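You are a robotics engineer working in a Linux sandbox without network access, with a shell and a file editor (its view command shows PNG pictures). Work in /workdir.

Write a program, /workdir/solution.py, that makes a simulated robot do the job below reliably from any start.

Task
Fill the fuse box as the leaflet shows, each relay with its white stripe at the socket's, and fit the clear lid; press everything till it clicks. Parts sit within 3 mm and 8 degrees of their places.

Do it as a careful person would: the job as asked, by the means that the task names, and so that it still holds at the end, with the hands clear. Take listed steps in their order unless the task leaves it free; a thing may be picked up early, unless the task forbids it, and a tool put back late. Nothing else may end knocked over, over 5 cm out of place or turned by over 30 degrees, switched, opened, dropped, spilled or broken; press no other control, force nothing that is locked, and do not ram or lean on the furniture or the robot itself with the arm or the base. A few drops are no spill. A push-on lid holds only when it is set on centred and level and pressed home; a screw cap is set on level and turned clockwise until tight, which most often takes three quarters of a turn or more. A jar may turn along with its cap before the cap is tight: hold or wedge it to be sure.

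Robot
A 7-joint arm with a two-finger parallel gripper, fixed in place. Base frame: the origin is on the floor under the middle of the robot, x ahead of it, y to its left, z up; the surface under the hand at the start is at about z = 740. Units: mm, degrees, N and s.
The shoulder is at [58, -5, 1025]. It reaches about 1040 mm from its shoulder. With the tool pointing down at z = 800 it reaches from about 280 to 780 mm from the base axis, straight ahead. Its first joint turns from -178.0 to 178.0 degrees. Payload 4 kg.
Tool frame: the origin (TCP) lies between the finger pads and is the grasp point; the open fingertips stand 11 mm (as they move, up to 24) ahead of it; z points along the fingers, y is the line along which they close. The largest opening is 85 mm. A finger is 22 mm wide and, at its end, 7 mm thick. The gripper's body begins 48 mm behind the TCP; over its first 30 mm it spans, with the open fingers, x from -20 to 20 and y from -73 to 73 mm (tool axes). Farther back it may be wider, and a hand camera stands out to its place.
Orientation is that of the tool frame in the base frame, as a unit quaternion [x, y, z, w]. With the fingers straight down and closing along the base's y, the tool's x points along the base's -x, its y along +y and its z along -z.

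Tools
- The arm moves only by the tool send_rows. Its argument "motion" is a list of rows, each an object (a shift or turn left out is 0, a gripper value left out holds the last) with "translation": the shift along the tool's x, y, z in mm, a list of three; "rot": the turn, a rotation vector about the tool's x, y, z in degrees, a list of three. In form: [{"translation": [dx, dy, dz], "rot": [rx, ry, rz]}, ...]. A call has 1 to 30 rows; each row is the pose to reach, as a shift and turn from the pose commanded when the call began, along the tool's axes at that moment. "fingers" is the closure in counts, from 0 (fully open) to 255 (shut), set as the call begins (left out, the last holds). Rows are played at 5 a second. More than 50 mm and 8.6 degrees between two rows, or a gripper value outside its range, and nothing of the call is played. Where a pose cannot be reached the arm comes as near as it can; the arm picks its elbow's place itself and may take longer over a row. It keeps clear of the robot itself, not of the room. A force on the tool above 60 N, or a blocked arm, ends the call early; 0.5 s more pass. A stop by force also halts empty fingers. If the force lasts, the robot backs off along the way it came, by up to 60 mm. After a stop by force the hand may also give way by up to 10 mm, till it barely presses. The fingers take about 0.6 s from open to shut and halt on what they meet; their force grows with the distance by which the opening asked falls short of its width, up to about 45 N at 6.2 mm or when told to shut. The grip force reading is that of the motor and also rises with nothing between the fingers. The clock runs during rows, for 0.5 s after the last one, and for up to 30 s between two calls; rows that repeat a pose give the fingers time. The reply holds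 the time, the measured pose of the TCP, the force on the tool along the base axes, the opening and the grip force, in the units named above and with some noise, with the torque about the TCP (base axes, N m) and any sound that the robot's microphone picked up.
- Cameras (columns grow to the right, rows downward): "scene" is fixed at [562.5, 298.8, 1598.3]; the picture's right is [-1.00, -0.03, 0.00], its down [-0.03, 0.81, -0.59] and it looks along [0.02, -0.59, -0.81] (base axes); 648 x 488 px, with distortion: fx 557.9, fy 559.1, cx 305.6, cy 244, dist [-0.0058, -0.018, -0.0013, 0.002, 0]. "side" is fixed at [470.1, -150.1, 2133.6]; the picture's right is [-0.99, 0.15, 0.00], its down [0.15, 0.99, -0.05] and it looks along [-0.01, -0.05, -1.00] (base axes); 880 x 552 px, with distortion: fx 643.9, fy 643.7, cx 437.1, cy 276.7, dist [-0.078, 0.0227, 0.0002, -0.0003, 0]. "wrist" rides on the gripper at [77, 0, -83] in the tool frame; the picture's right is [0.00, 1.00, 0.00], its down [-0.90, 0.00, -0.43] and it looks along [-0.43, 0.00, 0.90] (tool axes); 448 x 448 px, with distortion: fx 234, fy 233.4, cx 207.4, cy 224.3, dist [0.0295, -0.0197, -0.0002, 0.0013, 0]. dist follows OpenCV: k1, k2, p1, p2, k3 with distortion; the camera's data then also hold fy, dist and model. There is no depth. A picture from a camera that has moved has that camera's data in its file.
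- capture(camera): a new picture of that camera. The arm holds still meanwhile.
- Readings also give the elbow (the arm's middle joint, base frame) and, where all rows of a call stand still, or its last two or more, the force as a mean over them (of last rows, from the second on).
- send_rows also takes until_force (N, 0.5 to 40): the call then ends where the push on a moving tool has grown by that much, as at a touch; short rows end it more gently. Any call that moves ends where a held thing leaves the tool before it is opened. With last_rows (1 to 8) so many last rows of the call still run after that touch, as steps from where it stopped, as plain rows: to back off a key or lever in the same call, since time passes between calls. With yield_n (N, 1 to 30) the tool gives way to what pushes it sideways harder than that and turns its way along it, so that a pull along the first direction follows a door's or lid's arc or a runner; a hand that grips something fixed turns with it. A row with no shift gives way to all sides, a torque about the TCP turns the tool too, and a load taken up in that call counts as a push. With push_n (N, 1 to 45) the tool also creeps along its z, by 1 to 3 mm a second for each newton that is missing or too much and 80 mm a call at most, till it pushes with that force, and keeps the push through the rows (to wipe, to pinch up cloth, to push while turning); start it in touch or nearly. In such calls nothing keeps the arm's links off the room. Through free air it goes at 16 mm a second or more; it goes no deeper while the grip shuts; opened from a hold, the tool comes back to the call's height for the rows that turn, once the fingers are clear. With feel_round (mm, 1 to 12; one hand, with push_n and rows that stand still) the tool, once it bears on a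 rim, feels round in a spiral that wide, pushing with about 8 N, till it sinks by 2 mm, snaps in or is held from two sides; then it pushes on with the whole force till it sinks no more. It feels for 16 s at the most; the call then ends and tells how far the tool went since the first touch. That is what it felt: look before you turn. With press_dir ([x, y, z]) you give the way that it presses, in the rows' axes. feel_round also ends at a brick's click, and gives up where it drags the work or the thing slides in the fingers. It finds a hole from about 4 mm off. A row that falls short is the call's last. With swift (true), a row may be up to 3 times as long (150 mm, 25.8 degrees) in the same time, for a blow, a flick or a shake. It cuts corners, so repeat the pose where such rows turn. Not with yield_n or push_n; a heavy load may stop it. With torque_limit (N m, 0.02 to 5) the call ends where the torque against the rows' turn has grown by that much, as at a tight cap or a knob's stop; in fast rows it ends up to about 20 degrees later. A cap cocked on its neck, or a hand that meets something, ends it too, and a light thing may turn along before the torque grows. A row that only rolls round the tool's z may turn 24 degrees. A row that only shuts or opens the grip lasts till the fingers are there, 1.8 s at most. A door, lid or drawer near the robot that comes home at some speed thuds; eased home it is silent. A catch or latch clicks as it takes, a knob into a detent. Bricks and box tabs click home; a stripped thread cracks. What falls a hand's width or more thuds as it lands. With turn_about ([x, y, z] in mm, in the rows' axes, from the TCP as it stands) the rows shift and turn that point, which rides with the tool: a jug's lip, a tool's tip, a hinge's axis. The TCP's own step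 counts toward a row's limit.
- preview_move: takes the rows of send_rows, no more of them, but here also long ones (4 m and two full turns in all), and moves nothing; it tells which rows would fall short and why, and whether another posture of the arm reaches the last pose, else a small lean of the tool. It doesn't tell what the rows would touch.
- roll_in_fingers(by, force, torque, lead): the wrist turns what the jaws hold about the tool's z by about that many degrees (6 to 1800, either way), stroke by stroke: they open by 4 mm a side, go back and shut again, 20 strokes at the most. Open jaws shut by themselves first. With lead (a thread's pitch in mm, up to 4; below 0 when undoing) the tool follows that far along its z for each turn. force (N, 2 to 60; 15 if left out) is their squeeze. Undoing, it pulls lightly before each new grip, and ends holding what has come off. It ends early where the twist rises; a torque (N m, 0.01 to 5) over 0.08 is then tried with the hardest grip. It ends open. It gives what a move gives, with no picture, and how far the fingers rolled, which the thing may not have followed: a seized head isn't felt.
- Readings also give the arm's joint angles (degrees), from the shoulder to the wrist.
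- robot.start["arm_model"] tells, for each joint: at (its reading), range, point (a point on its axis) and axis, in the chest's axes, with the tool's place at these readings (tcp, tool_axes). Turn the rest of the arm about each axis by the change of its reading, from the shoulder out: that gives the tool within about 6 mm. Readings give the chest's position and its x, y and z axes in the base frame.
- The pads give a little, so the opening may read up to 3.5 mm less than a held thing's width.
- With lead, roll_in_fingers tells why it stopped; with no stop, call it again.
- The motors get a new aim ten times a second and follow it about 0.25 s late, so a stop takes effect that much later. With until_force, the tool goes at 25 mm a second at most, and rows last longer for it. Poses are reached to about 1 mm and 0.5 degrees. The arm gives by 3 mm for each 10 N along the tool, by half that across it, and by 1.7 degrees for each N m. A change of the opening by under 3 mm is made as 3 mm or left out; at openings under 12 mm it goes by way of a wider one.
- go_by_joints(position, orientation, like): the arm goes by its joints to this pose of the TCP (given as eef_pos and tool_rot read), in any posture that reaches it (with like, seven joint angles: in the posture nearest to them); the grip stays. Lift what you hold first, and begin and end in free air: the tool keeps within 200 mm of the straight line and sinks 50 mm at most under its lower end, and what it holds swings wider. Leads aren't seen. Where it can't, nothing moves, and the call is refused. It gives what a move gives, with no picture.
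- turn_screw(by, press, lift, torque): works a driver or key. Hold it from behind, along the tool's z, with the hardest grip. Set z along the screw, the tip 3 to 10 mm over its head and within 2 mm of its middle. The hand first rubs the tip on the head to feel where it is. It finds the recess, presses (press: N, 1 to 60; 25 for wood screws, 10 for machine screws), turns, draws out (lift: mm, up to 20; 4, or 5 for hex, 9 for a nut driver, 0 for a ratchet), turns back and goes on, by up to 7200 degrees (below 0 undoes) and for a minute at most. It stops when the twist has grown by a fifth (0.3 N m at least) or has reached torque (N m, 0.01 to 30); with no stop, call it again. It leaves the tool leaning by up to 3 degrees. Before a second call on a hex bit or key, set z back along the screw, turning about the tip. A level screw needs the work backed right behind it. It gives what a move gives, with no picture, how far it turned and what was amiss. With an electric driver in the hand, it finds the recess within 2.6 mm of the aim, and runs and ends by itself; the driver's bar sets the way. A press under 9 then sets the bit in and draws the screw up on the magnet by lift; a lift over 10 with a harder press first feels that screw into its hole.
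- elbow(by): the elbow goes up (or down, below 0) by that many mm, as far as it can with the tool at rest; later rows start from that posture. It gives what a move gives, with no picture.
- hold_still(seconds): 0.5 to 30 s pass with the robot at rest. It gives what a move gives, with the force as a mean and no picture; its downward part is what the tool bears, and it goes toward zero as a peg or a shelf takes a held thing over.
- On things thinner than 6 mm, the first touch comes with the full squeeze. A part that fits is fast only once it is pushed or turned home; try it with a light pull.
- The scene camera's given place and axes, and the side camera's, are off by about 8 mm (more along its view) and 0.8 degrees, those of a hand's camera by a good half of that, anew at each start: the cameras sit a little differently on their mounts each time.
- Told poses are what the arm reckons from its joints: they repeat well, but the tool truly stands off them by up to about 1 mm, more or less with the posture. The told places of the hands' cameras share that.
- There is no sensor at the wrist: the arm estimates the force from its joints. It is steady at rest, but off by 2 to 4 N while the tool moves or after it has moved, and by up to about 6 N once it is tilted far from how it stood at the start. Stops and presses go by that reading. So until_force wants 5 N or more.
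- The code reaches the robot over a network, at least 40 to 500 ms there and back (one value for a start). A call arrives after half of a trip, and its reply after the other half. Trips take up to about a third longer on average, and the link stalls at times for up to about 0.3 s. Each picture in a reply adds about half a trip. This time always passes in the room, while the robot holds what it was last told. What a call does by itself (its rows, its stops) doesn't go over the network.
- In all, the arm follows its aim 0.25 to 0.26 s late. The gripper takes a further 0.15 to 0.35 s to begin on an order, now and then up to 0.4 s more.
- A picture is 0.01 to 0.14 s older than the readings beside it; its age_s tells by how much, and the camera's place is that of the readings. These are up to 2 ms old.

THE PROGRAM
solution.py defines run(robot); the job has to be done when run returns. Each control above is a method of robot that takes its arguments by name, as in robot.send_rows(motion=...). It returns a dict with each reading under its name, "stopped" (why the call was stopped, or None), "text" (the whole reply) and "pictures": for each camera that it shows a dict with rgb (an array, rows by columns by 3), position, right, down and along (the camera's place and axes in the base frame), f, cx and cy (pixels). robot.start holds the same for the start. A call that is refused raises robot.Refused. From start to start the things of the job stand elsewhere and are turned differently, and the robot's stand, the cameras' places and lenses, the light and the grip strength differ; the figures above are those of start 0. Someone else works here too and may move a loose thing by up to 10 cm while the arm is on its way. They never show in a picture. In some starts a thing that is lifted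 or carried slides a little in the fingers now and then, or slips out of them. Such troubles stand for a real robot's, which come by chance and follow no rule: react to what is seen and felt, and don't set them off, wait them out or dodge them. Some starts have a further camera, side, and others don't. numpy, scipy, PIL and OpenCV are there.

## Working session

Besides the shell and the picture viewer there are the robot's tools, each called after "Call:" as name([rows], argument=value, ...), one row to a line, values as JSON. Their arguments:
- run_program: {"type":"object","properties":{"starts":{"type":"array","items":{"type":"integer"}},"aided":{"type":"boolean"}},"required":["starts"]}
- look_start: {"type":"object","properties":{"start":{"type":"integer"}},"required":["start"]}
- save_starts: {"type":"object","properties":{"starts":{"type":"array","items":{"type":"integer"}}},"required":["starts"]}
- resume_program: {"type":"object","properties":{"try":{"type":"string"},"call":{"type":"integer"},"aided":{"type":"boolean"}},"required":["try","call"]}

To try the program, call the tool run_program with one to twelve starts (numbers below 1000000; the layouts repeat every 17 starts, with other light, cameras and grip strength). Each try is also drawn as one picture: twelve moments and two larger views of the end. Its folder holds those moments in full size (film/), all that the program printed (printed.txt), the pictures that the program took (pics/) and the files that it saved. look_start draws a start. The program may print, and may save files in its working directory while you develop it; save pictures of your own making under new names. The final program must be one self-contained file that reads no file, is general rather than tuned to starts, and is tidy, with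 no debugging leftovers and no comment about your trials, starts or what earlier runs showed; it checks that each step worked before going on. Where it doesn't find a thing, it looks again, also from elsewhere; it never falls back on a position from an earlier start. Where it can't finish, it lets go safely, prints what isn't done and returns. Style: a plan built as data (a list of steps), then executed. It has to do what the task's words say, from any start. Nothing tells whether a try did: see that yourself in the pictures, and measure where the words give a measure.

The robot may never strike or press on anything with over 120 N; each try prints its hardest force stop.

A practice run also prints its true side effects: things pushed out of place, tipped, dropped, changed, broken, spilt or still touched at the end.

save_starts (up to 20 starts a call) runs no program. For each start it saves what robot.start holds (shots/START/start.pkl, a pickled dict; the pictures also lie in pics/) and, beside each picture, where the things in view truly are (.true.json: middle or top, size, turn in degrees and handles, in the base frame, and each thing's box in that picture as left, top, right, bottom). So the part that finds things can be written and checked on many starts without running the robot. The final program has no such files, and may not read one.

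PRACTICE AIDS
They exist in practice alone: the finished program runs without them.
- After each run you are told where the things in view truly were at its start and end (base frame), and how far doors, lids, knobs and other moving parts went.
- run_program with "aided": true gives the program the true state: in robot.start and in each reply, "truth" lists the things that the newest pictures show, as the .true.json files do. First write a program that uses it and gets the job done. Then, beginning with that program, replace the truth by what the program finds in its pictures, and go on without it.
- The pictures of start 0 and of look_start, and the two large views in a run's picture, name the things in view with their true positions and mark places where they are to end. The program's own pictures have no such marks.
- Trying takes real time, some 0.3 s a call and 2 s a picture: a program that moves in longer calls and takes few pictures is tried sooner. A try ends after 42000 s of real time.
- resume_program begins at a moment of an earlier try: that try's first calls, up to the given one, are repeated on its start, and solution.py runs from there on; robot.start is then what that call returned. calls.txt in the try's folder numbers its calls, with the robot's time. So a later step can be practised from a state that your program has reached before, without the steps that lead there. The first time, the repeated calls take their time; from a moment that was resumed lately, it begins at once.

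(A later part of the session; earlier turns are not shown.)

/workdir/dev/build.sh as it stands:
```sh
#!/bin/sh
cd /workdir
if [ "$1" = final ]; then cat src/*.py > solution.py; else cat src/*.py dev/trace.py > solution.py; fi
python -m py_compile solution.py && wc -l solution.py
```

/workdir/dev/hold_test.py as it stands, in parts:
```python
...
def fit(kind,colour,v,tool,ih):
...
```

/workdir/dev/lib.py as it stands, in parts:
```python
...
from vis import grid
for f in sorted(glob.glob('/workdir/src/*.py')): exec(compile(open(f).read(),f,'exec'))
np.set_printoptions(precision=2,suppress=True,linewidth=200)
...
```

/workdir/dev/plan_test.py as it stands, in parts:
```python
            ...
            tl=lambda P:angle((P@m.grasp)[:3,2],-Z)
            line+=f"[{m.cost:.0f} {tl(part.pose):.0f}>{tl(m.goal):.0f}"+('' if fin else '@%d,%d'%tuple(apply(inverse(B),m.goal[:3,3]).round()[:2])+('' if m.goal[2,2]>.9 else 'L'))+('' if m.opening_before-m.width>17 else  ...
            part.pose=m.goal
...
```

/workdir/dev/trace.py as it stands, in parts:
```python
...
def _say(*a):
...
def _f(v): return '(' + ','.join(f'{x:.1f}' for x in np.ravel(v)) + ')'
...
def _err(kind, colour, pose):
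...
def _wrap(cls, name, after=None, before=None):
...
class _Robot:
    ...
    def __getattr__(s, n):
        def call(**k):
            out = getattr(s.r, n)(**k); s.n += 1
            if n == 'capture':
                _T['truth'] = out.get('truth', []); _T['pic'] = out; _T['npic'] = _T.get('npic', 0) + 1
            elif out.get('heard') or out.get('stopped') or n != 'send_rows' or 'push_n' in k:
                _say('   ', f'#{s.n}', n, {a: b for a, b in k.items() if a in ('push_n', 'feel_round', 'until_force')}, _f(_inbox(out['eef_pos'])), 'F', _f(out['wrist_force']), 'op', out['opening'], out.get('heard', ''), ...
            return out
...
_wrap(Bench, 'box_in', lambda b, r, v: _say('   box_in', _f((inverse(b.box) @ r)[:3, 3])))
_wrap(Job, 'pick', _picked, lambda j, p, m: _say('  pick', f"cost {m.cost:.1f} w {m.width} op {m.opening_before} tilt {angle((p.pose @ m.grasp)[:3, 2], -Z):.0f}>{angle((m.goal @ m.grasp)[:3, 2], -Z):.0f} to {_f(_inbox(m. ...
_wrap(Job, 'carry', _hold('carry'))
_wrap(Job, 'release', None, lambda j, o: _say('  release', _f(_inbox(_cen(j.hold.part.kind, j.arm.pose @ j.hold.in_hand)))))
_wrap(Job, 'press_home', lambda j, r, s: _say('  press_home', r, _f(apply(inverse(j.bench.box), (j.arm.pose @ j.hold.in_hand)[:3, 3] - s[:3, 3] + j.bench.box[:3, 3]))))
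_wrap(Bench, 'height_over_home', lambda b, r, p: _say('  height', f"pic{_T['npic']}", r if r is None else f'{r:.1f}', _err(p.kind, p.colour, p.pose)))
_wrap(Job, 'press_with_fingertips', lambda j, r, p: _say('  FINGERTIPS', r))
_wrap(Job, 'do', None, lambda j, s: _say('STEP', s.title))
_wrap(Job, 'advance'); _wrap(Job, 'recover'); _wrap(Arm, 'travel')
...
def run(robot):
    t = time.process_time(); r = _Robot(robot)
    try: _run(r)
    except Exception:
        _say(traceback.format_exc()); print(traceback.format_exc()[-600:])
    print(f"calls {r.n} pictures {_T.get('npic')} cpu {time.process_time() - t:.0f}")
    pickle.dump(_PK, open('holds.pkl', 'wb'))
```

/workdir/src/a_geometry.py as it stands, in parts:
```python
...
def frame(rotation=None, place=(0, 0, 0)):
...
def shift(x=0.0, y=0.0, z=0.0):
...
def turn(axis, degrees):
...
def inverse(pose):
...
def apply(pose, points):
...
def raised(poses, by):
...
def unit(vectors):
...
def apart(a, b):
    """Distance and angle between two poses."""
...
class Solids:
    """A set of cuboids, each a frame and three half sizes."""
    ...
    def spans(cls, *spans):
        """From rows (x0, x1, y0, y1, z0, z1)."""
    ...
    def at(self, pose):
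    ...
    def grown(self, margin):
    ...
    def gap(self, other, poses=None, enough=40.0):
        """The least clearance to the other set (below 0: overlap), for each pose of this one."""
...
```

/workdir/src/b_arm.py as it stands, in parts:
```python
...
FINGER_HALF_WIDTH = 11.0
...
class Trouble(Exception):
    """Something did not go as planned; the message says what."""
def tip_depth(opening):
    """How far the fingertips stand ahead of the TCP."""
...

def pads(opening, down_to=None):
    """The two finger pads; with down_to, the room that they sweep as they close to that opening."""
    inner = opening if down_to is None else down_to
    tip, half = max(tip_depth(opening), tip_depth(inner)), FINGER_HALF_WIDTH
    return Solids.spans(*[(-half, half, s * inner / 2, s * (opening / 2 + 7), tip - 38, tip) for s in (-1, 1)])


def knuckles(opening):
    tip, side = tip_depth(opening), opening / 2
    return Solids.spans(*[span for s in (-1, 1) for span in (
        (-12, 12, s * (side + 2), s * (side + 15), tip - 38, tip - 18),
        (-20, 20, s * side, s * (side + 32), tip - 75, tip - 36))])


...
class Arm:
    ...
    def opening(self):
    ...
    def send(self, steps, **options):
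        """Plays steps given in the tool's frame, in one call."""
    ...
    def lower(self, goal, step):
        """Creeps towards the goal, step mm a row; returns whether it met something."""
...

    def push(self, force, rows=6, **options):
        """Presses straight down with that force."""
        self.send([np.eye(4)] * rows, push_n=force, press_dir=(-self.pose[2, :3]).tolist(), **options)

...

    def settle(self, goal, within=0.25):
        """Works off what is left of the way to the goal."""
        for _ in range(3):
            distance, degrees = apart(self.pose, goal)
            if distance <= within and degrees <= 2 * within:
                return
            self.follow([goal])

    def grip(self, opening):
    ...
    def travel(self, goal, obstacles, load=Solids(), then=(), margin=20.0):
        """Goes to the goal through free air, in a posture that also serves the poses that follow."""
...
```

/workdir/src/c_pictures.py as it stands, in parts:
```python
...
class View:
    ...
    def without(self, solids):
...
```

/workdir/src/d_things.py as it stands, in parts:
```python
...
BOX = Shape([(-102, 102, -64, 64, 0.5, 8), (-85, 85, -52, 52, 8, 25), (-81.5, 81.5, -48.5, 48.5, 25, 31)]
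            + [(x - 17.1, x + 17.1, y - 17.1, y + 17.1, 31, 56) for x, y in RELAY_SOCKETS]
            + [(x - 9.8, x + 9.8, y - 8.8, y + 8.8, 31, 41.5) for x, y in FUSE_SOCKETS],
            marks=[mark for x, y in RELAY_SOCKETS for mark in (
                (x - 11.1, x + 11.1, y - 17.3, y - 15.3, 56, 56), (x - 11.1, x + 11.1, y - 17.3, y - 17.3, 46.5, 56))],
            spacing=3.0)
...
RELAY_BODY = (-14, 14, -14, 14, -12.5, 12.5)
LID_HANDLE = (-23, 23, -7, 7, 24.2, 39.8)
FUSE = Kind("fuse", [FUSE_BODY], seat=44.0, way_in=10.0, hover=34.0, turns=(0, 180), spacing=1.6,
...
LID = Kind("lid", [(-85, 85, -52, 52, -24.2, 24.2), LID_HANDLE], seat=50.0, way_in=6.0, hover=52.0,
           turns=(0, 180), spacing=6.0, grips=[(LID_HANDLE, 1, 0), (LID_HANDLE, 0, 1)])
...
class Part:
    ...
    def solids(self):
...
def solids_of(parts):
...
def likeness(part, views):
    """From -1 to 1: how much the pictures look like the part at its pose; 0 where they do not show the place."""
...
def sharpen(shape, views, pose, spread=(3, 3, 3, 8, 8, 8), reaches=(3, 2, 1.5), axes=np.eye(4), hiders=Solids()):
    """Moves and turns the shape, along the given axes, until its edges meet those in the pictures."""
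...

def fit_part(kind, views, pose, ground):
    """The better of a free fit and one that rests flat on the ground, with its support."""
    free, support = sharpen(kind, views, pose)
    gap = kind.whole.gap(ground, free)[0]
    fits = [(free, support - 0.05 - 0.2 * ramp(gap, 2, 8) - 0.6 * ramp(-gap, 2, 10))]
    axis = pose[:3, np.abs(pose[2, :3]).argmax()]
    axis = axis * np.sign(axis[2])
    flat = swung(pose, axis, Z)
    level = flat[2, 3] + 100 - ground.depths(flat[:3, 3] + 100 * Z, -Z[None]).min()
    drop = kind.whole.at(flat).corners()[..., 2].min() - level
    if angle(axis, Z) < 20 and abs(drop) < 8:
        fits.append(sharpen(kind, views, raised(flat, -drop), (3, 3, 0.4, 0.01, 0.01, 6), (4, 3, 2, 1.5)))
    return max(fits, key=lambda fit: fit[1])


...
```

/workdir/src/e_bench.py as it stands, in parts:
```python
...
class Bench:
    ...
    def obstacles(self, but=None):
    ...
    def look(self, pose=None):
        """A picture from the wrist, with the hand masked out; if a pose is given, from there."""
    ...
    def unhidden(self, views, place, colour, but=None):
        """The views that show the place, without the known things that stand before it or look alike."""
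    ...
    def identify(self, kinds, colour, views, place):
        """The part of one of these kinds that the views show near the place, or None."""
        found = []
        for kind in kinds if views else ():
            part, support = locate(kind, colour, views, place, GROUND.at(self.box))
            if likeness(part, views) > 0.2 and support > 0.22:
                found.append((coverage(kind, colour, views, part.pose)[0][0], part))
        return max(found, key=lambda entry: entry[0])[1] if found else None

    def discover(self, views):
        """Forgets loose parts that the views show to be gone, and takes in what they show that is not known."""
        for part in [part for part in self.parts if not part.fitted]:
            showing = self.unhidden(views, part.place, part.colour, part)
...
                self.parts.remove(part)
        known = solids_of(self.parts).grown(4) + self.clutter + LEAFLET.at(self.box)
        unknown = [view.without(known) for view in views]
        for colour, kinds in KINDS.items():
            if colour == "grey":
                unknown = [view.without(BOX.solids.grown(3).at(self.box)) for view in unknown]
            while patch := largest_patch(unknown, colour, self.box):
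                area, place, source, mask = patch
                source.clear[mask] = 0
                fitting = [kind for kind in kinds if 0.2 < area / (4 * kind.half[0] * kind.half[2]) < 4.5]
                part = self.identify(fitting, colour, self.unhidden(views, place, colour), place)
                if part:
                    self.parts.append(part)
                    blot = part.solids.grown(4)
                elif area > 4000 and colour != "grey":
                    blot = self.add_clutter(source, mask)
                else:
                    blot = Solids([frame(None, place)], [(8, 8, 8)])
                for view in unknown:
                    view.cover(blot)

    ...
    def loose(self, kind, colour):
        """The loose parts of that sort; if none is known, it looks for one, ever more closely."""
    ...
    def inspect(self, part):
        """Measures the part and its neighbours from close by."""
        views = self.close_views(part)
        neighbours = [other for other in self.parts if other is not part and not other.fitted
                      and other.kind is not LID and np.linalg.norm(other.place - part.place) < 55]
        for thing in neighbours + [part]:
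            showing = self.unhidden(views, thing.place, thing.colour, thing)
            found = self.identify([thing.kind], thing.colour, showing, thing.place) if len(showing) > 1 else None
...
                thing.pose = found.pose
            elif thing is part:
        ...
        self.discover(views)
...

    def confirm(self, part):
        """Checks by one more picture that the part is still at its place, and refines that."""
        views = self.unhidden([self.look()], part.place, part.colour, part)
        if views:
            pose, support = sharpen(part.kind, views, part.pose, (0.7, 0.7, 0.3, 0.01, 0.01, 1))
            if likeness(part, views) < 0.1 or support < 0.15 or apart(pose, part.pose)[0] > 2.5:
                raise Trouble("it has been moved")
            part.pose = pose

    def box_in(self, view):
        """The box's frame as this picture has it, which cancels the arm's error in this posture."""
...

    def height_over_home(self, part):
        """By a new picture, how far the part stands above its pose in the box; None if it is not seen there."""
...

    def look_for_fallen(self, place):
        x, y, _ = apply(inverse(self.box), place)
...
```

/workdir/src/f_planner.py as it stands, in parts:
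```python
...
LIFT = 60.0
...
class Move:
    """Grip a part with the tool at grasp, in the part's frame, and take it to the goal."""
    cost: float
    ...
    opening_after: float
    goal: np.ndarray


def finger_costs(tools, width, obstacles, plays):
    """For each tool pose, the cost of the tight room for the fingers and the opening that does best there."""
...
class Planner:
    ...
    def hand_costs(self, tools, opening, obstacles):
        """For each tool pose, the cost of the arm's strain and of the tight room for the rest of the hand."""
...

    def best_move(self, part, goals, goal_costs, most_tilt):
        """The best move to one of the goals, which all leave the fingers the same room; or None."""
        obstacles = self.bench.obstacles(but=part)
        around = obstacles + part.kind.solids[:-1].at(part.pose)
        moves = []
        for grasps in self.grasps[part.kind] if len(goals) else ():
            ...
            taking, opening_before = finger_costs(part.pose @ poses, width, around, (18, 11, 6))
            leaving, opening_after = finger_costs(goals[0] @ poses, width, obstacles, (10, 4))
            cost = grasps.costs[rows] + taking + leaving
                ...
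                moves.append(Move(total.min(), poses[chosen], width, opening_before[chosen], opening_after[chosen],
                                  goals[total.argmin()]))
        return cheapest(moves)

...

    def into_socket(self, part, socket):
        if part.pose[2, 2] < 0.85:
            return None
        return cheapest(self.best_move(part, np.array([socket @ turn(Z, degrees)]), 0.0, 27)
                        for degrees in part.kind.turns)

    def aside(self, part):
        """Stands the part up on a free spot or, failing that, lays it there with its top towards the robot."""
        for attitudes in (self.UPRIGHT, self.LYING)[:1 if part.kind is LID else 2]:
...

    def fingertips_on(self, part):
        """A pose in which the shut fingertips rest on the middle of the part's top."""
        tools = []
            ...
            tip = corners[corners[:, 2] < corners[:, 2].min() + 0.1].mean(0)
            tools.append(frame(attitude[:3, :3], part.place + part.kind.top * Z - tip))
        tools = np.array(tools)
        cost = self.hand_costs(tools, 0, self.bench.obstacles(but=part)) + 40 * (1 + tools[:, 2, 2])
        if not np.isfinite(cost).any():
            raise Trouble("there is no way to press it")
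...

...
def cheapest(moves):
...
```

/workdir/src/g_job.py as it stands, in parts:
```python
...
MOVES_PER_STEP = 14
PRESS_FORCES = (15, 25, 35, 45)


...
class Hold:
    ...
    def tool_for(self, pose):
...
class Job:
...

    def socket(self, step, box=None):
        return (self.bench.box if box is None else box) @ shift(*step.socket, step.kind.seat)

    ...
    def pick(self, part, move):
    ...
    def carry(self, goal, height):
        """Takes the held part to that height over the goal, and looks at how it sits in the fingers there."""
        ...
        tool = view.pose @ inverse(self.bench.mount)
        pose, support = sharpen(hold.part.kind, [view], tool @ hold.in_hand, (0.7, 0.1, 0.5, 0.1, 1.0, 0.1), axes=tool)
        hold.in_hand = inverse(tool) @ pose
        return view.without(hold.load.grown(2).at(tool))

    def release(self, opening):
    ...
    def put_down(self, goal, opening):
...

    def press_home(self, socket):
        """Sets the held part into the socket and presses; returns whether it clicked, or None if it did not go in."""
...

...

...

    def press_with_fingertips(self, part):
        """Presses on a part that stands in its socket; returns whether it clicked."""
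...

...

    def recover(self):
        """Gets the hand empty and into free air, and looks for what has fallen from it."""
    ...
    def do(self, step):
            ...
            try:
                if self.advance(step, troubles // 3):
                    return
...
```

```bash
cd /workdir && cat > dev/ed.py <<'EOF'
def sub(path, old, new):
    path = '/workdir/' + path
    s = open(path).read()
    assert s.count(old) == 1, (path, old[:70], s.count(old))
    open(path, 'w').write(s.replace(old, new))
def cut(path, start, end, new):
    """Replaces from start up to (not including) end; end None = to the file's end."""
    path = '/workdir/' + path
    s = open(path).read()
    assert s.count(start) == 1, (path, start[:70], s.count(start))
    i = s.index(start); j = len(s) if end is None else s.index(end, i + 1)
    open(path, 'w').write(s[:i] + new + s[j:])
EOF
cd dev && python - <<'EOF'
from ed import *
cut('src/b_arm.py', 'def pads(', 'def knuckles', '''def fingertips(opening, down_to=None):
    """The two pads and their backs; with down_to, the room that they sweep as they close to that opening."""
    inner = opening if down_to is None else down_to
    tip, half = max(tip_depth(opening), tip_depth(inner)), FINGER_HALF_WIDTH
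    return Solids.spans(*[span for s in (-1, 1) for span in (
        (-half, half, s * inner / 2, s * (opening / 2 + 7), tip - 38, tip),
        (-8, 8, s * (inner / 2 + 7), s * (opening / 2 + 13.5), tip - 38, tip - 4.5))])


''')
cut('src/b_arm.py', '    def push(self, force', '    def settle', '''    def feel_for_hole(self):
        """Bears lightly on a rim and feels round until the held thing sinks, then lets up."""
        for options in ({"push_n": 12, "feel_round": 4}, {"push_n": 2}):
            self.send([np.eye(4)] * 3, press_dir=(-self.pose[2, :3]).tolist(), **options)

    def press(self, force):
        """Bears straight down until the push has grown to that force, and lets up.

        The arm yields at its shoulder, so only an aim that swings about the shoulder pushes with no side force.
        """
        def swing(angles, **options):
            pivot = frame(None, self.kinematics.shoulder)
            axis = unit(np.cross(Z, self.pose[:3, 3] - pivot[:3, 3]))
            return self.send([inverse(self.pose) @ pivot @ turn(axis, a) @ inverse(pivot) @ self.pose for a in angles],
                             **options)

        at_rest = self.state["wrist_force"][2]
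        if force > 40 and swing([0.4, 0.8, 1.2, 1.2]):
            return
        missing = force + at_rest - self.state["wrist_force"][2]
        swing(0.16 * np.arange(1, 31), until_force=float(np.clip(missing, 5, 40)))

''')
import re,glob
for f in glob.glob('/workdir/src/*.py')+['/workdir/dev/lib.py','/workdir/dev/hold_test.py']:
    s=open(f).read(); open(f,'w').write(re.sub(r'\bpads\(', 'fingertips(', s))
sub('src/d_things.py', 'LID_HANDLE = (-23, 23,', 'LID_HANDLE = (-24, 24,')
sub('src/d_things.py', '''def fit_part(''', '''def borne_out(part, view):
    """Whether the picture shows the part at its pose, give or take a little."""
    pose, support = sharpen(part.kind, [view], part.pose, (1, 1, 0.5, 0.5, 0.5, 2), (3, 2, 1.5))
    return apart(pose, part.pose)[0] < 3 and support + 0.25 * likeness(part, [view]) > 0.35


def fit_part(''')
sub('src/e_bench.py', 'if len(showing) > 1 and likeness(part, showing) < 0.1:', 'if len(showing) > 1 and not any(borne_out(part, view) for view in showing):')
sub('src/e_bench.py', 'if found and min(likeness(found, [view]) for view in showing) > 0.05:', 'if found and all(borne_out(found, view) for view in showing):')
sub('src/e_bench.py', 'if likeness(part, views) > 0.2 and support > 0.22:', 'if support > 0.22 and likeness(part, views) > 0.6 - 1.2 * support:')
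cut('src/e_bench.py', '    def confirm(', '    def box_in', '''    def confirm(self, part):
        """Checks by one more picture that the part is still at its place, and refines that."""
        for view in self.unhidden([self.look()], part.place, part.colour, part):
            if not borne_out(part, view):
                raise Trouble("it is no longer seen at its place")
            part.pose = sharpen(part.kind, [view], part.pose, (0.7, 0.7, 0.3, 0.01, 0.01, 1))[0]

''')
cut('src/e_bench.py', '    def height_over_home(', '    def look_for_fallen', '''    def height_over(self, part, home):
        """By a new picture, how far the part stands above that pose in the box; None if it is not seen there."""
        view = self.look()
        error = self.box_in(view.without(part.solids.grown(3))) @ inverse(self.box)
        hiders = (BOX.solids.at(self.box) + solids_of(other for other in self.parts if other.fitted)).at(error)
        fits = [sharpen(part.kind, [view], raised(error @ home, lift), (0.3, 0.3, 3, 0.3, 0.3, 0.5), (2.5, 2, 1.5),
                        hiders=hiders) for lift in (0, 4, 8)]
        pose, support = max(fits, key=lambda fit: fit[1])
        return pose[2, 3] - (error @ home)[2, 3] if support > 0.2 else None

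''')
sub('src/f_planner.py', '''    """Grip a part with the tool at grasp, in the part's frame, and take it to the goal."""''', '''    """Grip a part with the tool at grasp, in the part's frame, and take it to the goal, or to short mm above it."""''')
sub('src/f_planner.py', '''    goal: np.ndarray

''', '''    goal: np.ndarray
    short: float

''')
sub('src/f_planner.py', '''    def best_move(self, part, goals, goal_costs, most_tilt):
        """The best move to one of the goals, which all leave the fingers the same room; or None."""
''', '''    def best_move(self, part, goals, goal_costs, most_tilt, short=0.0):
        """The best move to one of the goals, which all leave the fingers the same room; or None."""
''')
sub('src/f_planner.py', 'finger_costs(goals[0] @ poses, width', 'finger_costs(raised(goals[0], short) @ poses, width')
sub('src/f_planner.py', 'goals[total.argmin()]))', 'goals[total.argmin()], short))')
cut('src/f_planner.py', '    def into_socket(', '    def aside', '''    def into_socket(self, part, socket):
        """Where the fingers have no room to follow the part all the way, they only stand it in the socket."""
        if part.pose[2, 2] < 0.85:
            return None
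        return cheapest(self.best_move(part, np.array([socket @ turn(Z, degrees)]), short, 27, short)
                        for degrees in part.kind.turns for short in (0.0, 5.5)[:1 if part.kind is LID else 2])

''')
sub('src/f_planner.py', '''    def fingertips_on(self, part):
        """A pose in which the shut fingertips rest on the middle of the part's top."""''', '''    def pressing_pose(self, part, home):
        """A pose in which the shut fingertips rest on the middle of the part's top when it is home."""''')
sub('src/f_planner.py', 'part.place + part.kind.top * Z - tip))', 'home[:3, 3] + part.kind.top * Z - tip))')
sub('src/f_planner.py', '''        cost = self.hand_costs(tools, 0, self.bench.obstacles(but=part)) + 40 * (1 + tools[:, 2, 2])
''', '''        obstacles = self.bench.obstacles(but=part)
        cost = self.hand_costs(tools, 0, obstacles) + 40 * (1 + tools[:, 2, 2]) - fingertips(0).gap(obstacles, tools, 3)
''')
sub('src/g_job.py', 'PRESS_FORCES = (15, 25, 35, 45)\n', 'GRIPPED_PRESSES = (15, 25, 35)\nFINGERTIP_PRESSES = (25, 35, 43, 50, 56)\n')
sub('src/g_job.py', '''        pose, support = sharpen(hold.part.kind, [view], tool @ hold.in_hand, (0.7, 0.1, 0.5, 0.1, 1.0, 0.1), axes=tool)
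        hold.in_hand = inverse(tool) @ pose
''', '''        fits = [sharpen(hold.part.kind, [view], raised(tool @ hold.in_hand, -slide), (0.2, 0.2, 2, 0.3, 0.3, 0.1))
                for slide in (0, 2.5, 5, 8, 12)]
        pose, _ = max(fits, key=lambda fit: fit[1] - 0.01 * apart(fit[0], tool @ hold.in_hand)[0])
        hold.in_hand = inverse(tool) @ pose
''')
cut('src/g_job.py', '    def press_home(', '    def recover', '''    def press_till_click(self, forces):
        clicks = self.arm.clicks
        for force in forces:
            self.arm.press(force)
            if self.arm.clicks > clicks:
                return

    def set_in(self, home, forces):
        """Sets the held part into its socket and presses with these forces; returns whether it went in."""
        arm, kind = self.arm, self.hold.part.kind
        tool, clicks = self.hold.tool_for(home), arm.clicks

        def sunk():
            return kind.way_in - (arm.pose[2, 3] - tool[2, 3])

        arm.settle(raised(tool, kind.hover), 0.5)
        if arm.lower(raised(tool, kind.way_in + 5), 4.0):
            return False
        arm.settle(raised(tool, kind.way_in + 5), 0.3)
        arm.lower(raised(tool, -4), 1.0)
        if sunk() < 2 and arm.clicks == clicks:
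            arm.feel_for_hole()
        if arm.clicks == clicks:
            self.press_till_click(forces[:1])
        if arm.clicks == clicks and sunk() > 2.5:
            self.press_till_click(forces[1:])
        return arm.clicks > clicks or sunk() > 2.5

    def insert(self, move):
        """Takes the held part into its socket and lets go of it there."""
        for _ in range(3):
            view = self.carry(move.goal, self.hold.part.kind.hover)
            home = self.bench.box_in(view) @ inverse(self.bench.box) @ move.goal
            if self.set_in(home, GRIPPED_PRESSES[:1] if move.short else GRIPPED_PRESSES):
                self.release(move.opening_after)
                return
            self.arm.move(raised(self.hold.tool_for(move.goal), LIFT))
        raise Trouble("it does not go into its socket")

    def press_with_fingertips(self, part, home):
        arm = self.arm
        tool = self.planner.pressing_pose(part, home)
        arm.grip(0)
        arm.travel(raised(tool, LIFT), self.bench.obstacles(), then=[tool])
        arm.move(raised(tool, part.kind.way_in + 6))
        if arm.lower(raised(tool, -4), 1.5):
            self.press_till_click(FINGERTIP_PRESSES)
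        arm.move(raised(tool, LIFT))
        arm.grip(50)

    def finish(self, part, home, clicks_before):
        """Makes sure that a part that stands in its socket is home."""
        height = self.bench.height_over(part, home)
        if self.arm.clicks == clicks_before or (height or 0) > 3:
            if height is None:
                raise Trouble("it is not seen in its socket")
            self.press_with_fingertips(part, home)
            height = self.bench.height_over(part, home)
            if (height or 0) > 3 or (self.arm.clicks == clicks_before and (height is None or height > 1)):
                raise Trouble("it does not click home")
        part.pose, part.fitted = home, True

    def home_under(self, part, step):
        """The part's pose at home if it stands in the step's socket already, the right way round; else None."""
        for degrees in part.kind.turns:
            home = self.socket(step) @ turn(Z, degrees)
            x, y, z = apply(inverse(home), part.place)
            if math.hypot(x, y) < 3 and z < part.kind.way_in - 2 and apart(home, part.pose)[1] < 8:
                return home
        return None

    def advance(self, step, troubles):
        """Moves a part for this step once; returns whether the step is done."""
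        def urgency(part):
            on_box = part.solids.gap(BOX.solids.at(self.bench.box))[0] < 5
            return 1000 * on_box + 200 * part.pose[2, 2] - np.linalg.norm(part.place - self.arm.kinematics.shoulder)

        parts = sorted(self.bench.loose(step.kind, step.colour), key=urgency, reverse=True)
        part, clicks = parts[troubles // 3 % len(parts)], self.arm.clicks
        self.bench.inspect(part)
        home = self.home_under(part, step)
        if home is None or troubles % 3 == 2:
            move = self.planner.into_socket(part, self.socket(step))
            if not move:
                self.set_aside(part)
                return False
            self.pick(part, move)
            self.insert(move)
            home = move.goal
        self.finish(part, home, clicks)
        return True

    def set_aside(self, part):
        move = self.planner.aside(part)
        if not move:
            raise Trouble("there is no way to grip it")
        self.pick(part, move)
        self.put_down(move.goal, move.opening_after)

''')
sub('src/g_job.py', 'self.advance(step, troubles // 3)', 'self.advance(step, troubles)')
sub('src/g_job.py', '''    def socket(self, step, box=None):
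        return (self.bench.box if box is None else box) @ shift(*step.socket, step.kind.seat)''', '''    def socket(self, step):
        return self.bench.box @ shift(*step.socket, step.kind.seat)''')
cut('dev/trace.py', "_wrap(Job, 'press_home'", "_wrap(Job, 'do'", """_wrap(Job, 'set_in', lambda j, r, s, f: _say('  set_in', r, _f(apply(inverse(j.bench.box), (j.arm.pose @ j.hold.in_hand)[:3, 3] - s[:3, 3] + j.bench.box[:3, 3]))))
_wrap(Bench, 'height_over', lambda b, r, p, h: _say('  height', f"pic{_T['npic']}", r if r is None else f'{r:.1f}', _err(p.kind, p.colour, h)))
_wrap(Job, 'press_with_fingertips', None, lambda j, p, h: _say('  FINGERTIPS'))
_wrap(Arm, 'press', None, lambda a, f: _T.update(level=f))
_LK = []
def _looked(b, v, *a):
    _LK.append(dict(n=_T['npic'], call=b.robot.n, pose=v.pose.copy(), mount=b.mount, opening=b.arm.opening, tint=b.board_tint, box=b.box, truth=_T['truth'], cam={k: x for k, x in _T['pic']['pictures']['wrist'].items() if k != 'rgb'},
                    parts=[(p.kind.name, p.colour, p.pose.copy(), p.fitted, bool(_T['job'].hold and _T['job'].hold.part is p)) for p in b.parts]))
_wrap(Bench, 'look', _looked)
""")
sub('dev/trace.py', "    pickle.dump(_PK, open('holds.pkl', 'wb'))", "    pickle.dump(_PK, open('holds.pkl', 'wb')); pickle.dump(_LK, open('looks.pkl', 'wb'))")
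sub('dev/trace.py', "if a in ('push_n', 'feel_round', 'until_force')}, ", "if a in ('push_n', 'feel_round', 'until_force')}, _T.pop('level', ''), ")
sub('dev/trace.py', """up {m.goal[2, 2]:.0f}"))""", """up {m.goal[2, 2]:.0f} short {m.short}"))""")
sub('dev/plan_test.py', """+('' if m.opening_before""", """+('S' if m.short else '')+('' if m.opening_before""")
EOF
cd /workdir; python dev/plan_test.py 15 2 3 7 0 10 11 | cut -c1-700
```

```text
15: grr[7 20>60@50,-125][4 15>15] blr[5 50>40@-50,-125][13 15>15S] grr[14 10>10S] orr[13 10>10S] yef[11 23>50@50,-125 p11][3 5>5] ref[2 0>0@50,-125L][9 40>50@50,-125][5 5>5] grf[9 30>60@50,-125][4 0>0] pif[2 0>0@100,-125L][9 30>60@100,-125][4 0>0] grf[3 5>5@100,-125L][9 40>50@100,-125][4 0>0] blf[11 30>60@100,-125][4 0>0] pif[3 0>0@100,-125L][9 30>60@100,-125][4 0>0] grl[7 25>25] 59s
2: grr[4 10>10] blr[6 30>50@-100,-125][6 15>15] grr[12 20>20@-100,-125L][5 45>45@-100,-125][5 10>10] orr[4 0>0] yef[9 30>60@50,-125][2 0>0] ref[4 5>5@50,-125L][9 30>60@50,-125][4 0>0] grf[9 30>60@200,-125][4 0>0] pif[9 30>60@150,-90][4 0>0] grf[9 30>60@200,-90][4 0>0] blf[3 0>0@200,-90L][9 40>50@200,-90][4 0>0] pif[5 15>15@200,-90L][9 40>50@200,-90][4 0>0] grl[7 25>25] 57s
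3: grr[4 10>10] blr[6 35>55@-100,-125][6 15>15] grr[2 5>5@-100,-125L][5 45>45@-100,-125][5 10>10] orr[4 0>0] yef[13 30>60@250,-90][2 0>0] ref[2 0>0@50,-125L][9 30>60@50,-125][4 0>0] grf[6 5>5@100,-125L p6][9 30>60@50,-125][4 0>0] pif[9 30>60@150,-125][4 0>0] grf[6 22>5@200,-90L][9 40>50@200,-90][4 0>0] blf[3 0>0@250,-90L][9 40>50@200,-90][4 0>0] pif[10 30>60@200,-90][4 0>0] grl[7 25>25] 56s
7: grr[4 5>5] blr[6 35>55@-50,-125][5 10>10] grr[2 0>0@-100,-125L][5 40>50@-100,-125][3 0>0] orr[3 0>0] yef[4 5>5@200,-90L][9 40>50@200,-90][2 0>0] ref[3 0>0@50,-125L][9 30>60@50,-125][4 0>0] grf[6 8>55@200,-125][4 0>0] pif[10 30>60@150,-90][4 0>0] grf[7 25>10@200,-90L p11][9 40>50@200,-90][4 0>0] blf[12 30>60@200,-90][4 0>0] pif[10 50>40@200,-90][4 0>0] grl[6 20>20] 53s
0: grr[2 0>0] blr[1 0>0@-100,-125L][5 40>50@-100,-125][2 0>0] grr[2 0>0@-100,-125L][5 40>50@-100,-125][2 0>0] orr[2 0>0] yef[9 30>60@200,-125][2 0>0] ref[10 30>60@100,-125][4 0>0] grf[12 30>60@150,-125][4 0>0] pif[9 30>60@100,-125][4 0>0] grf[9 30>60@150,-125][4 0>0] blf[10 30>60@200,-125][4 0>0] pif[2 0>0@200,-90L][10 30>60@200,-90][4 0>0] grl[6 20>20] 52s
10: grr[7 40>50@-100,-125][2 0>0] blr[8 30>60@-50,-125][2 0>0] grr[2 0>0] orr[2 0>0] yef[3 0>0@250,-125L][9 40>50@250,-125][2 0>0] ref[4 0>0] grf[10 30>60@150,-90][4 0>0] pif[7 7>60@100,-125][4 0>0] grf[10 55>35@150,-90][4 0>0] blf[7 9>55@250,-125][4 0>0] pif[9 30>60@150,-90][4 0>0] grl[3 10>10] 48s
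11: grr[2 0>0] blr[4 20>45@-50,-125][2 0>0] grr[8 30>60@-50,-125][2 0>0] orr[2 0>0] yef[9 30>60@50,-125][2 0>0] ref[10 30>60@0,-125][4 0>0] grf[10 35>55@100,-125][4 0>0] pif[9 30>60@150,-125][4 0>0] grf[3 0>0@200,-90L][9 30>60@200,-90][4 0>0] blf[10 30>60@300,-90][4 0>0] pif[2 0>0@200,-90L][9 30>60@200,-90][4 0>0] grl[5 10>10] 51s
```

```bash
cd /workdir && dev/build.sh
```

```text
1671 solution.py
```

Call:
run_program(starts=[15,14,18,19,20,23], aided=true)

```text
start 15: the program ran to its end; ended at 1030 s after 475 calls; force stops 0; side effects: none; picture: runs/023_start15/film.png
truly, at the start (base frame, mm): grey relay middle [711.0, -223.0, 767.0], turned -135.0 degrees; blue relay middle [534.0, -322.0, 763.0], turned 141.0 degrees; grey relay middle [671.0, -146.0, 757.0], turned 135.0 degrees; orange relay middle [669.0, -266.0, 767.0], turned -135.0 degrees; yellow fuse middle [316.0, -515.0, 751.0], turned 78.0 degrees; red fuse middle [454.0, -567.0, 755.0], turned 102.0 degrees; green fuse middle [366.0, -643.0, 755.0], turned -34.0 degrees; pink fuse middle [403.0, -501.0, 755.0], turned 30.0 degrees; green fuse middle [363.0, -506.0, 755.0], turned -77.0 degrees; blue fuse middle [305.0, -556.0, 755.0], turned -31.0 degrees; pink fuse middle [401.0, -607.0, 755.0], turned 42.0 degrees; clear lid middle [803.0, -344.0, 781.0], turned 70.0 degrees
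truly, at the end (base frame, mm): grey relay middle [654.0, -460.0, 800.0], turned -135.0 degrees; blue relay middle [627.0, -487.0, 800.0], turned -135.0 degrees; grey relay middle [542.0, -358.0, 767.0], turned -135.0 degrees; orange relay middle [669.0, -266.0, 767.0], turned -135.0 degrees; yellow fuse middle [316.0, -515.0, 750.0], turned 79.0 degrees; red fuse middle [454.0, -567.0, 755.0], turned 102.0 degrees; green fuse middle [366.0, -643.0, 755.0], turned -34.0 degrees; pink fuse middle [403.0, -501.0, 755.0], turned 30.0 degrees; green fuse middle [364.0, -506.0, 755.0], turned -77.0 degrees; blue fuse middle [306.0, -556.0, 755.0], turned -31.0 degrees; pink fuse middle [401.0, -607.0, 755.0], turned 42.0 degrees; clear lid middle [803.0, -344.0, 781.0], turned 70.0 degrees; engine fuse box middle [595.0, -482.0, 777.0], turned -135.0 degrees; fuse box board middle [584.0, -471.0, 744.0], turned -135.0 degrees; white fuse middle [457.0, -627.0, 761.0], turned -135.0 degrees; fuse box leaflet middle [774.0, -668.0, 873.0], turned -135.0 degrees
grey relay into HORN: it is no longer seen at its place
grey relay into HORN: it is not where it was
stopped: too many tries; not done: grey relay into HORN, orange relay into A/C, yellow 60 A fuse, red 50 A fuse, first green 40 A fuse, first pink 30 A fuse, second green 40 A fuse, blue 20 A fuse, second pink 30 A fuse, clear lid
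calls 475 pictures 108 cpu 96

start 14: the program ran to its end; ended at 1539 s after 680 calls; force stops 0; side effects: none; picture: runs/023_start14/film.png
truly, at the start (base frame, mm): grey relay middle [511.0, 445.0, 767.0], turned -90.0 degrees; blue relay middle [432.0, 257.0, 754.0], turned 3.0 degrees; grey relay middle [442.0, 511.0, 761.0], turned -180.0 degrees; orange relay middle [511.0, 385.0, 767.0], turned -90.0 degrees; yellow fuse middle [492.0, -39.0, 755.0], turned -50.0 degrees; red fuse middle [662.0, 39.0, 755.0], turned 173.0 degrees; green fuse middle [659.0, -110.0, 755.0], turned -63.0 degrees; pink fuse middle [559.0, 22.0, 755.0], turned 100.0 degrees; green fuse middle [536.0, -20.0, 761.0], turned -90.0 degrees; blue fuse middle [535.0, -135.0, 755.0], turned -134.0 degrees; pink fuse middle [579.0, -46.0, 755.0], turned -83.0 degrees; clear lid middle [630.0, 369.0, 781.0], turned 4.0 degrees
truly, at the end (base frame, mm): grey relay middle [638.0, 237.0, 800.0], turned -90.0 degrees; blue relay middle [638.0, 199.0, 800.0], turned -90.0 degrees; grey relay middle [638.0, 161.0, 801.0], turned -90.0 degrees; orange relay middle [638.0, 123.0, 800.0], turned -90.0 degrees; yellow fuse middle [585.0, 246.0, 793.0], turned -90.0 degrees; red fuse middle [585.0, 224.0, 793.0], turned 90.0 degrees; green fuse middle [585.0, 158.0, 793.0], turned -90.0 degrees; pink fuse middle [585.0, 180.0, 794.0], turned -90.0 degrees; green fuse middle [585.0, 202.0, 793.0], turned -90.0 degrees; blue fuse middle [585.0, 136.0, 793.0], turned -90.0 degrees; pink fuse middle [585.0, 114.0, 793.0], turned -89.0 degrees; clear lid middle [611.0, 180.0, 807.0], turned -90.0 degrees; engine fuse box middle [611.0, 180.0, 777.0], turned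 -90.0 degrees; fuse box board middle [596.0, 180.0, 744.0], turned -90.0 degrees; white fuse middle [616.0, -20.0, 761.0], turned -90.0 degrees; fuse box leaflet middle [866.0, 197.0, 873.0], turned -91.0 degrees
all parts and the lid have clicked home
calls 680 pictures 136 cpu 107

start 18: the program ran to its end; ended at 442 s after 210 calls; force stops 0; side effects: none; picture: runs/023_start18/film.png
truly, at the start (base frame, mm): grey relay middle [747.0, -47.0, 767.0], turned -135.0 degrees; blue relay middle [552.0, -126.0, 757.0], turned 135.0 degrees; grey relay middle [829.0, -22.0, 763.0], turned -1.0 degrees; orange relay middle [704.0, -89.0, 767.0], turned -135.0 degrees; yellow fuse middle [366.0, -371.0, 755.0], turned 138.0 degrees; red fuse middle [560.0, -451.0, 755.0], turned -98.0 degrees; green fuse middle [269.0, -491.0, 746.0], turned 123.0 degrees; pink fuse middle [427.0, -320.0, 755.0], turned -85.0 degrees; green fuse middle [436.0, -393.0, 761.0], turned -135.0 degrees; blue fuse middle [324.0, -498.0, 755.0], turned -17.0 degrees; pink fuse middle [402.0, -509.0, 755.0], turned -3.0 degrees; clear lid middle [817.0, -160.0, 781.0], turned -135.0 degrees; engine fuse box middle [630.0, -305.0, 777.0], turned -135.0 degrees; fuse box board middle [619.0, -294.0, 744.0], turned -135.0 degrees; white fuse middle [492.0, -450.0, 761.0], turned -135.0 degrees
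truly, at the end (base frame, mm): grey relay middle [689.0, -284.0, 800.0], turned -135.0 degrees; blue relay middle [663.0, -310.0, 800.0], turned -135.0 degrees; grey relay middle [829.0, -22.0, 763.0], turned -4.0 degrees; orange relay middle [704.0, -89.0, 767.0], turned -135.0 degrees; yellow fuse middle [366.0, -371.0, 755.0], turned 138.0 degrees; red fuse middle [560.0, -451.0, 755.0], turned -98.0 degrees; green fuse middle [269.0, -491.0, 746.0], turned 123.0 degrees; pink fuse middle [427.0, -320.0, 755.0], turned -84.0 degrees; green fuse middle [436.0, -393.0, 761.0], turned -135.0 degrees; blue fuse middle [324.0, -498.0, 755.0], turned -17.0 degrees; pink fuse middle [402.0, -509.0, 755.0], turned -3.0 degrees; clear lid middle [817.0, -160.0, 781.0], turned -135.0 degrees; red t-shirt middle [1004.0, 98.0, 793.0], its own corners (two of the hem, then the upper outer ends) [[1052.0, 12.0, 742.0], [1031.0, 59.0, 741.0], [1131.0, 86.0, 753.0], [1093.0, 77.0, 744.0]], the middle of its top edge [985.0, 114.0, 833.0], 11% lying open; engine fuse box middle [630.0, -305.0, 777.0], turned -135.0 degrees; fuse box board middle [619.0, -294.0, 744.0], turned -135.0 degrees; fuse box leaflet middle [818.0, -473.0, 873.0], turned -133.0 degrees
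grey relay into HORN: there is no way to grip it
grey relay into HORN: there is no way to grip it
grey relay into HORN: there is no way to grip it
grey relay into HORN: there is no way to grip it
grey relay into HORN: there is no way to grip it
grey relay into HORN: there is no way to grip it
grey relay into HORN: there is no way to grip it
grey relay into HORN: there is no way to grip it
grey relay into HORN: there is no way to grip it
grey relay into HORN: there is no way to grip it
grey relay into HORN: there is no way to grip it
grey relay into HORN: there is no way to grip it
grey relay into HORN: there is no way to grip it
grey relay into HORN: there is no way to grip it
stopped: too many tries; not done: grey relay into HORN, orange relay into A/C, yellow 60 A fuse, red 50 A fuse, first green 40 A fuse, first pink 30 A fuse, second green 40 A fuse, blue 20 A fuse, second pink 30 A fuse, clear lid
calls 210 pictures 77 cpu 85

start 19: the program ran to its end; ended at 1715 s after 834 calls; force stops 0; side effects: none; picture: runs/023_start19/film.png
truly, at the start (base frame, mm): grey relay middle [747.0, -118.0, 767.0], turned -135.0 degrees; blue relay middle [616.0, -132.0, 757.0], turned 135.0 degrees; grey relay middle [839.0, -33.0, 754.0], turned -19.0 degrees; orange relay middle [704.0, -160.0, 767.0], turned -135.0 degrees; yellow fuse middle [365.0, -470.0, 755.0], turned -107.0 degrees; red fuse middle [558.0, -534.0, 755.0], turned 27.0 degrees; green fuse middle [421.0, -579.0, 755.0], turned -169.0 degrees; pink fuse middle [487.0, -442.0, 755.0], turned -158.0 degrees; green fuse middle [398.0, -442.0, 755.0], turned 145.0 degrees; blue fuse middle [351.0, -590.0, 755.0], turned 50.0 degrees; pink fuse middle [481.0, -610.0, 755.0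], turned 91.0 degrees; clear lid middle [856.0, -197.0, 781.0], turned 59.0 degrees; engine fuse box middle [630.0, -376.0, 777.0], turned -135.0 degrees; fuse box board middle [619.0, -365.0, 744.0], turned -135.0 degrees; white fuse middle [492.0, -521.0, 761.0], turned -135.0 degrees
truly, at the end (base frame, mm): grey relay middle [689.0, -354.0, 800.0], turned -135.0 degrees; blue relay middle [662.0, -381.0, 800.0], turned -135.0 degrees; grey relay middle [635.0, -408.0, 800.0], turned -135.0 degrees; orange relay middle [608.0, -435.0, 800.0], turned -135.0 degrees; yellow fuse middle [658.0, -310.0, 793.0], turned 45.0 degrees; red fuse middle [642.0, -326.0, 793.0], turned 45.0 degrees; green fuse middle [596.0, -373.0, 793.0], turned 45.0 degrees; pink fuse middle [611.0, -357.0, 793.0], turned 45.0 degrees; green fuse middle [627.0, -341.0, 793.0], turned 45.0 degrees; blue fuse middle [580.0, -388.0, 793.0], turned 46.0 degrees; pink fuse middle [565.0, -404.0, 793.0], turned 45.0 degrees; clear lid middle [630.0, -375.0, 807.0], turned 45.0 degrees; engine fuse box middle [630.0, -375.0, 777.0], turned -135.0 degrees; fuse box board middle [619.0, -365.0, 744.0], turned -135.0 degrees; white fuse middle [492.0, -520.0, 761.0], turned -135.0 degrees; fuse box leaflet middle [813.0, -562.0, 873.0], turned -135.0 degrees
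blue relay into FAN: stopped in row 3: the held thing left the tool; the commanded pose is now the measured one
first pink 30 A fuse: stopped in row 1: the held thing left the tool; the commanded pose is now the measured one
blue 20 A fuse: stopped in row 24: the held thing left the tool; the commanded pose is now the measured one
second pink 30 A fuse: the fingers closed to 0.0 mm, not 14 mm
second pink 30 A fuse: it is not where it was
all parts and the lid have clicked home
calls 834 pictures 173 cpu 119

start 20: the program ran to its end; ended at 512 s after 235 calls; force stops 0; side effects: fb relay0 is still touched; picture: runs/023_start20/film.png
truly, at the start (base frame, mm): grey relay middle [747.0, -117.0, 767.0], turned -135.0 degrees; blue relay middle [608.0, -140.0, 754.0], turned 141.0 degrees; grey relay middle [771.0, -32.0, 763.0], turned 50.0 degrees; orange relay middle [704.0, -160.0, 767.0], turned -135.0 degrees; yellow fuse middle [354.0, -503.0, 755.0], turned -7.0 degrees; red fuse middle [526.0, -460.0, 755.0], turned 137.0 degrees; green fuse middle [401.0, -659.0, 752.0], turned -81.0 degrees; pink fuse middle [405.0, -395.0, 755.0], turned -23.0 degrees; green fuse middle [320.0, -440.0, 747.0], turned 13.0 degrees; blue fuse middle [323.0, -561.0, 755.0], turned 47.0 degrees; pink fuse middle [386.0, -571.0, 755.0], turned -137.0 degrees; clear lid middle [834.0, -201.0, 781.0], turned 52.0 degrees
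truly, at the end (base frame, mm): grey relay middle [613.0, -217.0, 828.0], turned 45.0 degrees; blue relay middle [663.0, -381.0, 800.0], turned -135.0 degrees; grey relay middle [689.0, -354.0, 800.0], turned -135.0 degrees; orange relay middle [704.0, -160.0, 767.0], turned -135.0 degrees; yellow fuse middle [354.0, -503.0, 755.0], turned -7.0 degrees; red fuse middle [526.0, -460.0, 755.0], turned 137.0 degrees; green fuse middle [400.0, -659.0, 752.0], turned -81.0 degrees; pink fuse middle [405.0, -395.0, 755.0], turned -23.0 degrees; green fuse middle [320.0, -440.0, 747.0], turned 13.0 degrees; blue fuse middle [323.0, -561.0, 755.0], turned 47.0 degrees; pink fuse middle [386.0, -571.0, 755.0], turned -137.0 degrees; clear lid middle [834.0, -201.0, 781.0], turned 52.0 degrees; fuse box board middle [619.0, -365.0, 744.0], turned -135.0 degrees; engine fuse box middle [630.0, -375.0, 777.0], turned -135.0 degrees; white fuse middle [492.0, -520.0, 761.0], turned -135.0 degrees; fuse box leaflet middle [807.0, -551.0, 873.0], turned -134.0 degrees
grey relay into LAMP: it is not where it was
grey relay into HORN: it found no way there; nothing moved
while getting clear: it found no way there; nothing moved
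while getting clear: it found no way there; nothing moved
while getting clear: it found no way there; nothing moved
stopped: the hand cannot get clear; not done: grey relay into HORN, orange relay into A/C, yellow 60 A fuse, red 50 A fuse, first green 40 A fuse, first pink 30 A fuse, second green 40 A fuse, blue 20 A fuse, second pink 30 A fuse, clear lid
calls 231 pictures 57 cpu 46

start 23: the program ran to its end; ended at 334 s after 151 calls; force stops 0; side effects: fb relay1 is still touched; picture: runs/023_start23/film.png
truly, at the start (base frame, mm): grey relay middle [711.0, -153.0, 767.0], turned -135.0 degrees; blue relay middle [507.0, -216.0, 758.0], turned 121.0 degrees; grey relay middle [792.0, -164.0, 763.0], turned -164.0 degrees; orange relay middle [669.0, -195.0, 767.0], turned -135.0 degrees; yellow fuse middle [317.0, -368.0, 746.0], turned -130.0 degrees; red fuse middle [529.0, -546.0, 755.0], turned -63.0 degrees; green fuse middle [300.0, -645.0, 747.0], turned 115.0 degrees; pink fuse middle [443.0, -446.0, 755.0], turned 168.0 degrees; green fuse middle [395.0, -493.0, 755.0], turned 104.0 degrees; blue fuse middle [298.0, -528.0, 755.0], turned -102.0 degrees; pink fuse middle [411.0, -571.0, 755.0], turned 171.0 degrees; clear lid middle [763.0, -293.0, 781.0], turned 126.0 degrees; engine fuse box middle [595.0, -411.0, 777.0], turned -135.0 degrees; fuse box board middle [584.0, -400.0, 744.0], turned -135.0 degrees; white fuse middle [457.0, -556.0, 761.0], turned -135.0 degrees
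truly, at the end (base frame, mm): grey relay middle [654.0, -390.0, 800.0], turned -134.0 degrees; blue relay middle [541.0, -288.0, 827.0], turned -135.0 degrees; grey relay middle [792.0, -164.0, 763.0], turned -160.0 degrees; orange relay middle [669.0, -195.0, 767.0], turned -135.0 degrees; yellow fuse middle [317.0, -368.0, 746.0], turned -130.0 degrees; red fuse middle [529.0, -546.0, 755.0], turned -63.0 degrees; green fuse middle [300.0, -645.0, 747.0], turned 115.0 degrees; pink fuse middle [443.0, -446.0, 755.0], turned 168.0 degrees; green fuse middle [395.0, -493.0, 755.0], turned 104.0 degrees; blue fuse middle [298.0, -527.0, 755.0], turned -102.0 degrees; pink fuse middle [411.0, -571.0, 755.0], turned 171.0 degrees; clear lid middle [763.0, -293.0, 781.0], turned 126.0 degrees; fuse box board middle [584.0, -400.0, 744.0], turned -135.0 degrees; engine fuse box middle [595.0, -411.0, 777.0], turned -135.0 degrees; white fuse middle [457.0, -556.0, 761.0], turned -135.0 degrees; fuse box leaflet middle [791.0, -569.0, 873.0], turned -137.0 degrees
blue relay into FAN: it found no way there; nothing moved
while getting clear: there is no free way to a pose
while getting clear: there is no free way to a pose
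while getting clear: there is no free way to a pose
stopped: the hand cannot get clear; not done: blue relay into FAN, grey relay into HORN, orange relay into A/C, yellow 60 A fuse, red 50 A fuse, first green 40 A fuse, first pink 30 A fuse, second green 40 A fuse, blue 20 A fuse, second pink 30 A fuse, clear lid
calls 150 pictures 39 cpu 36
```

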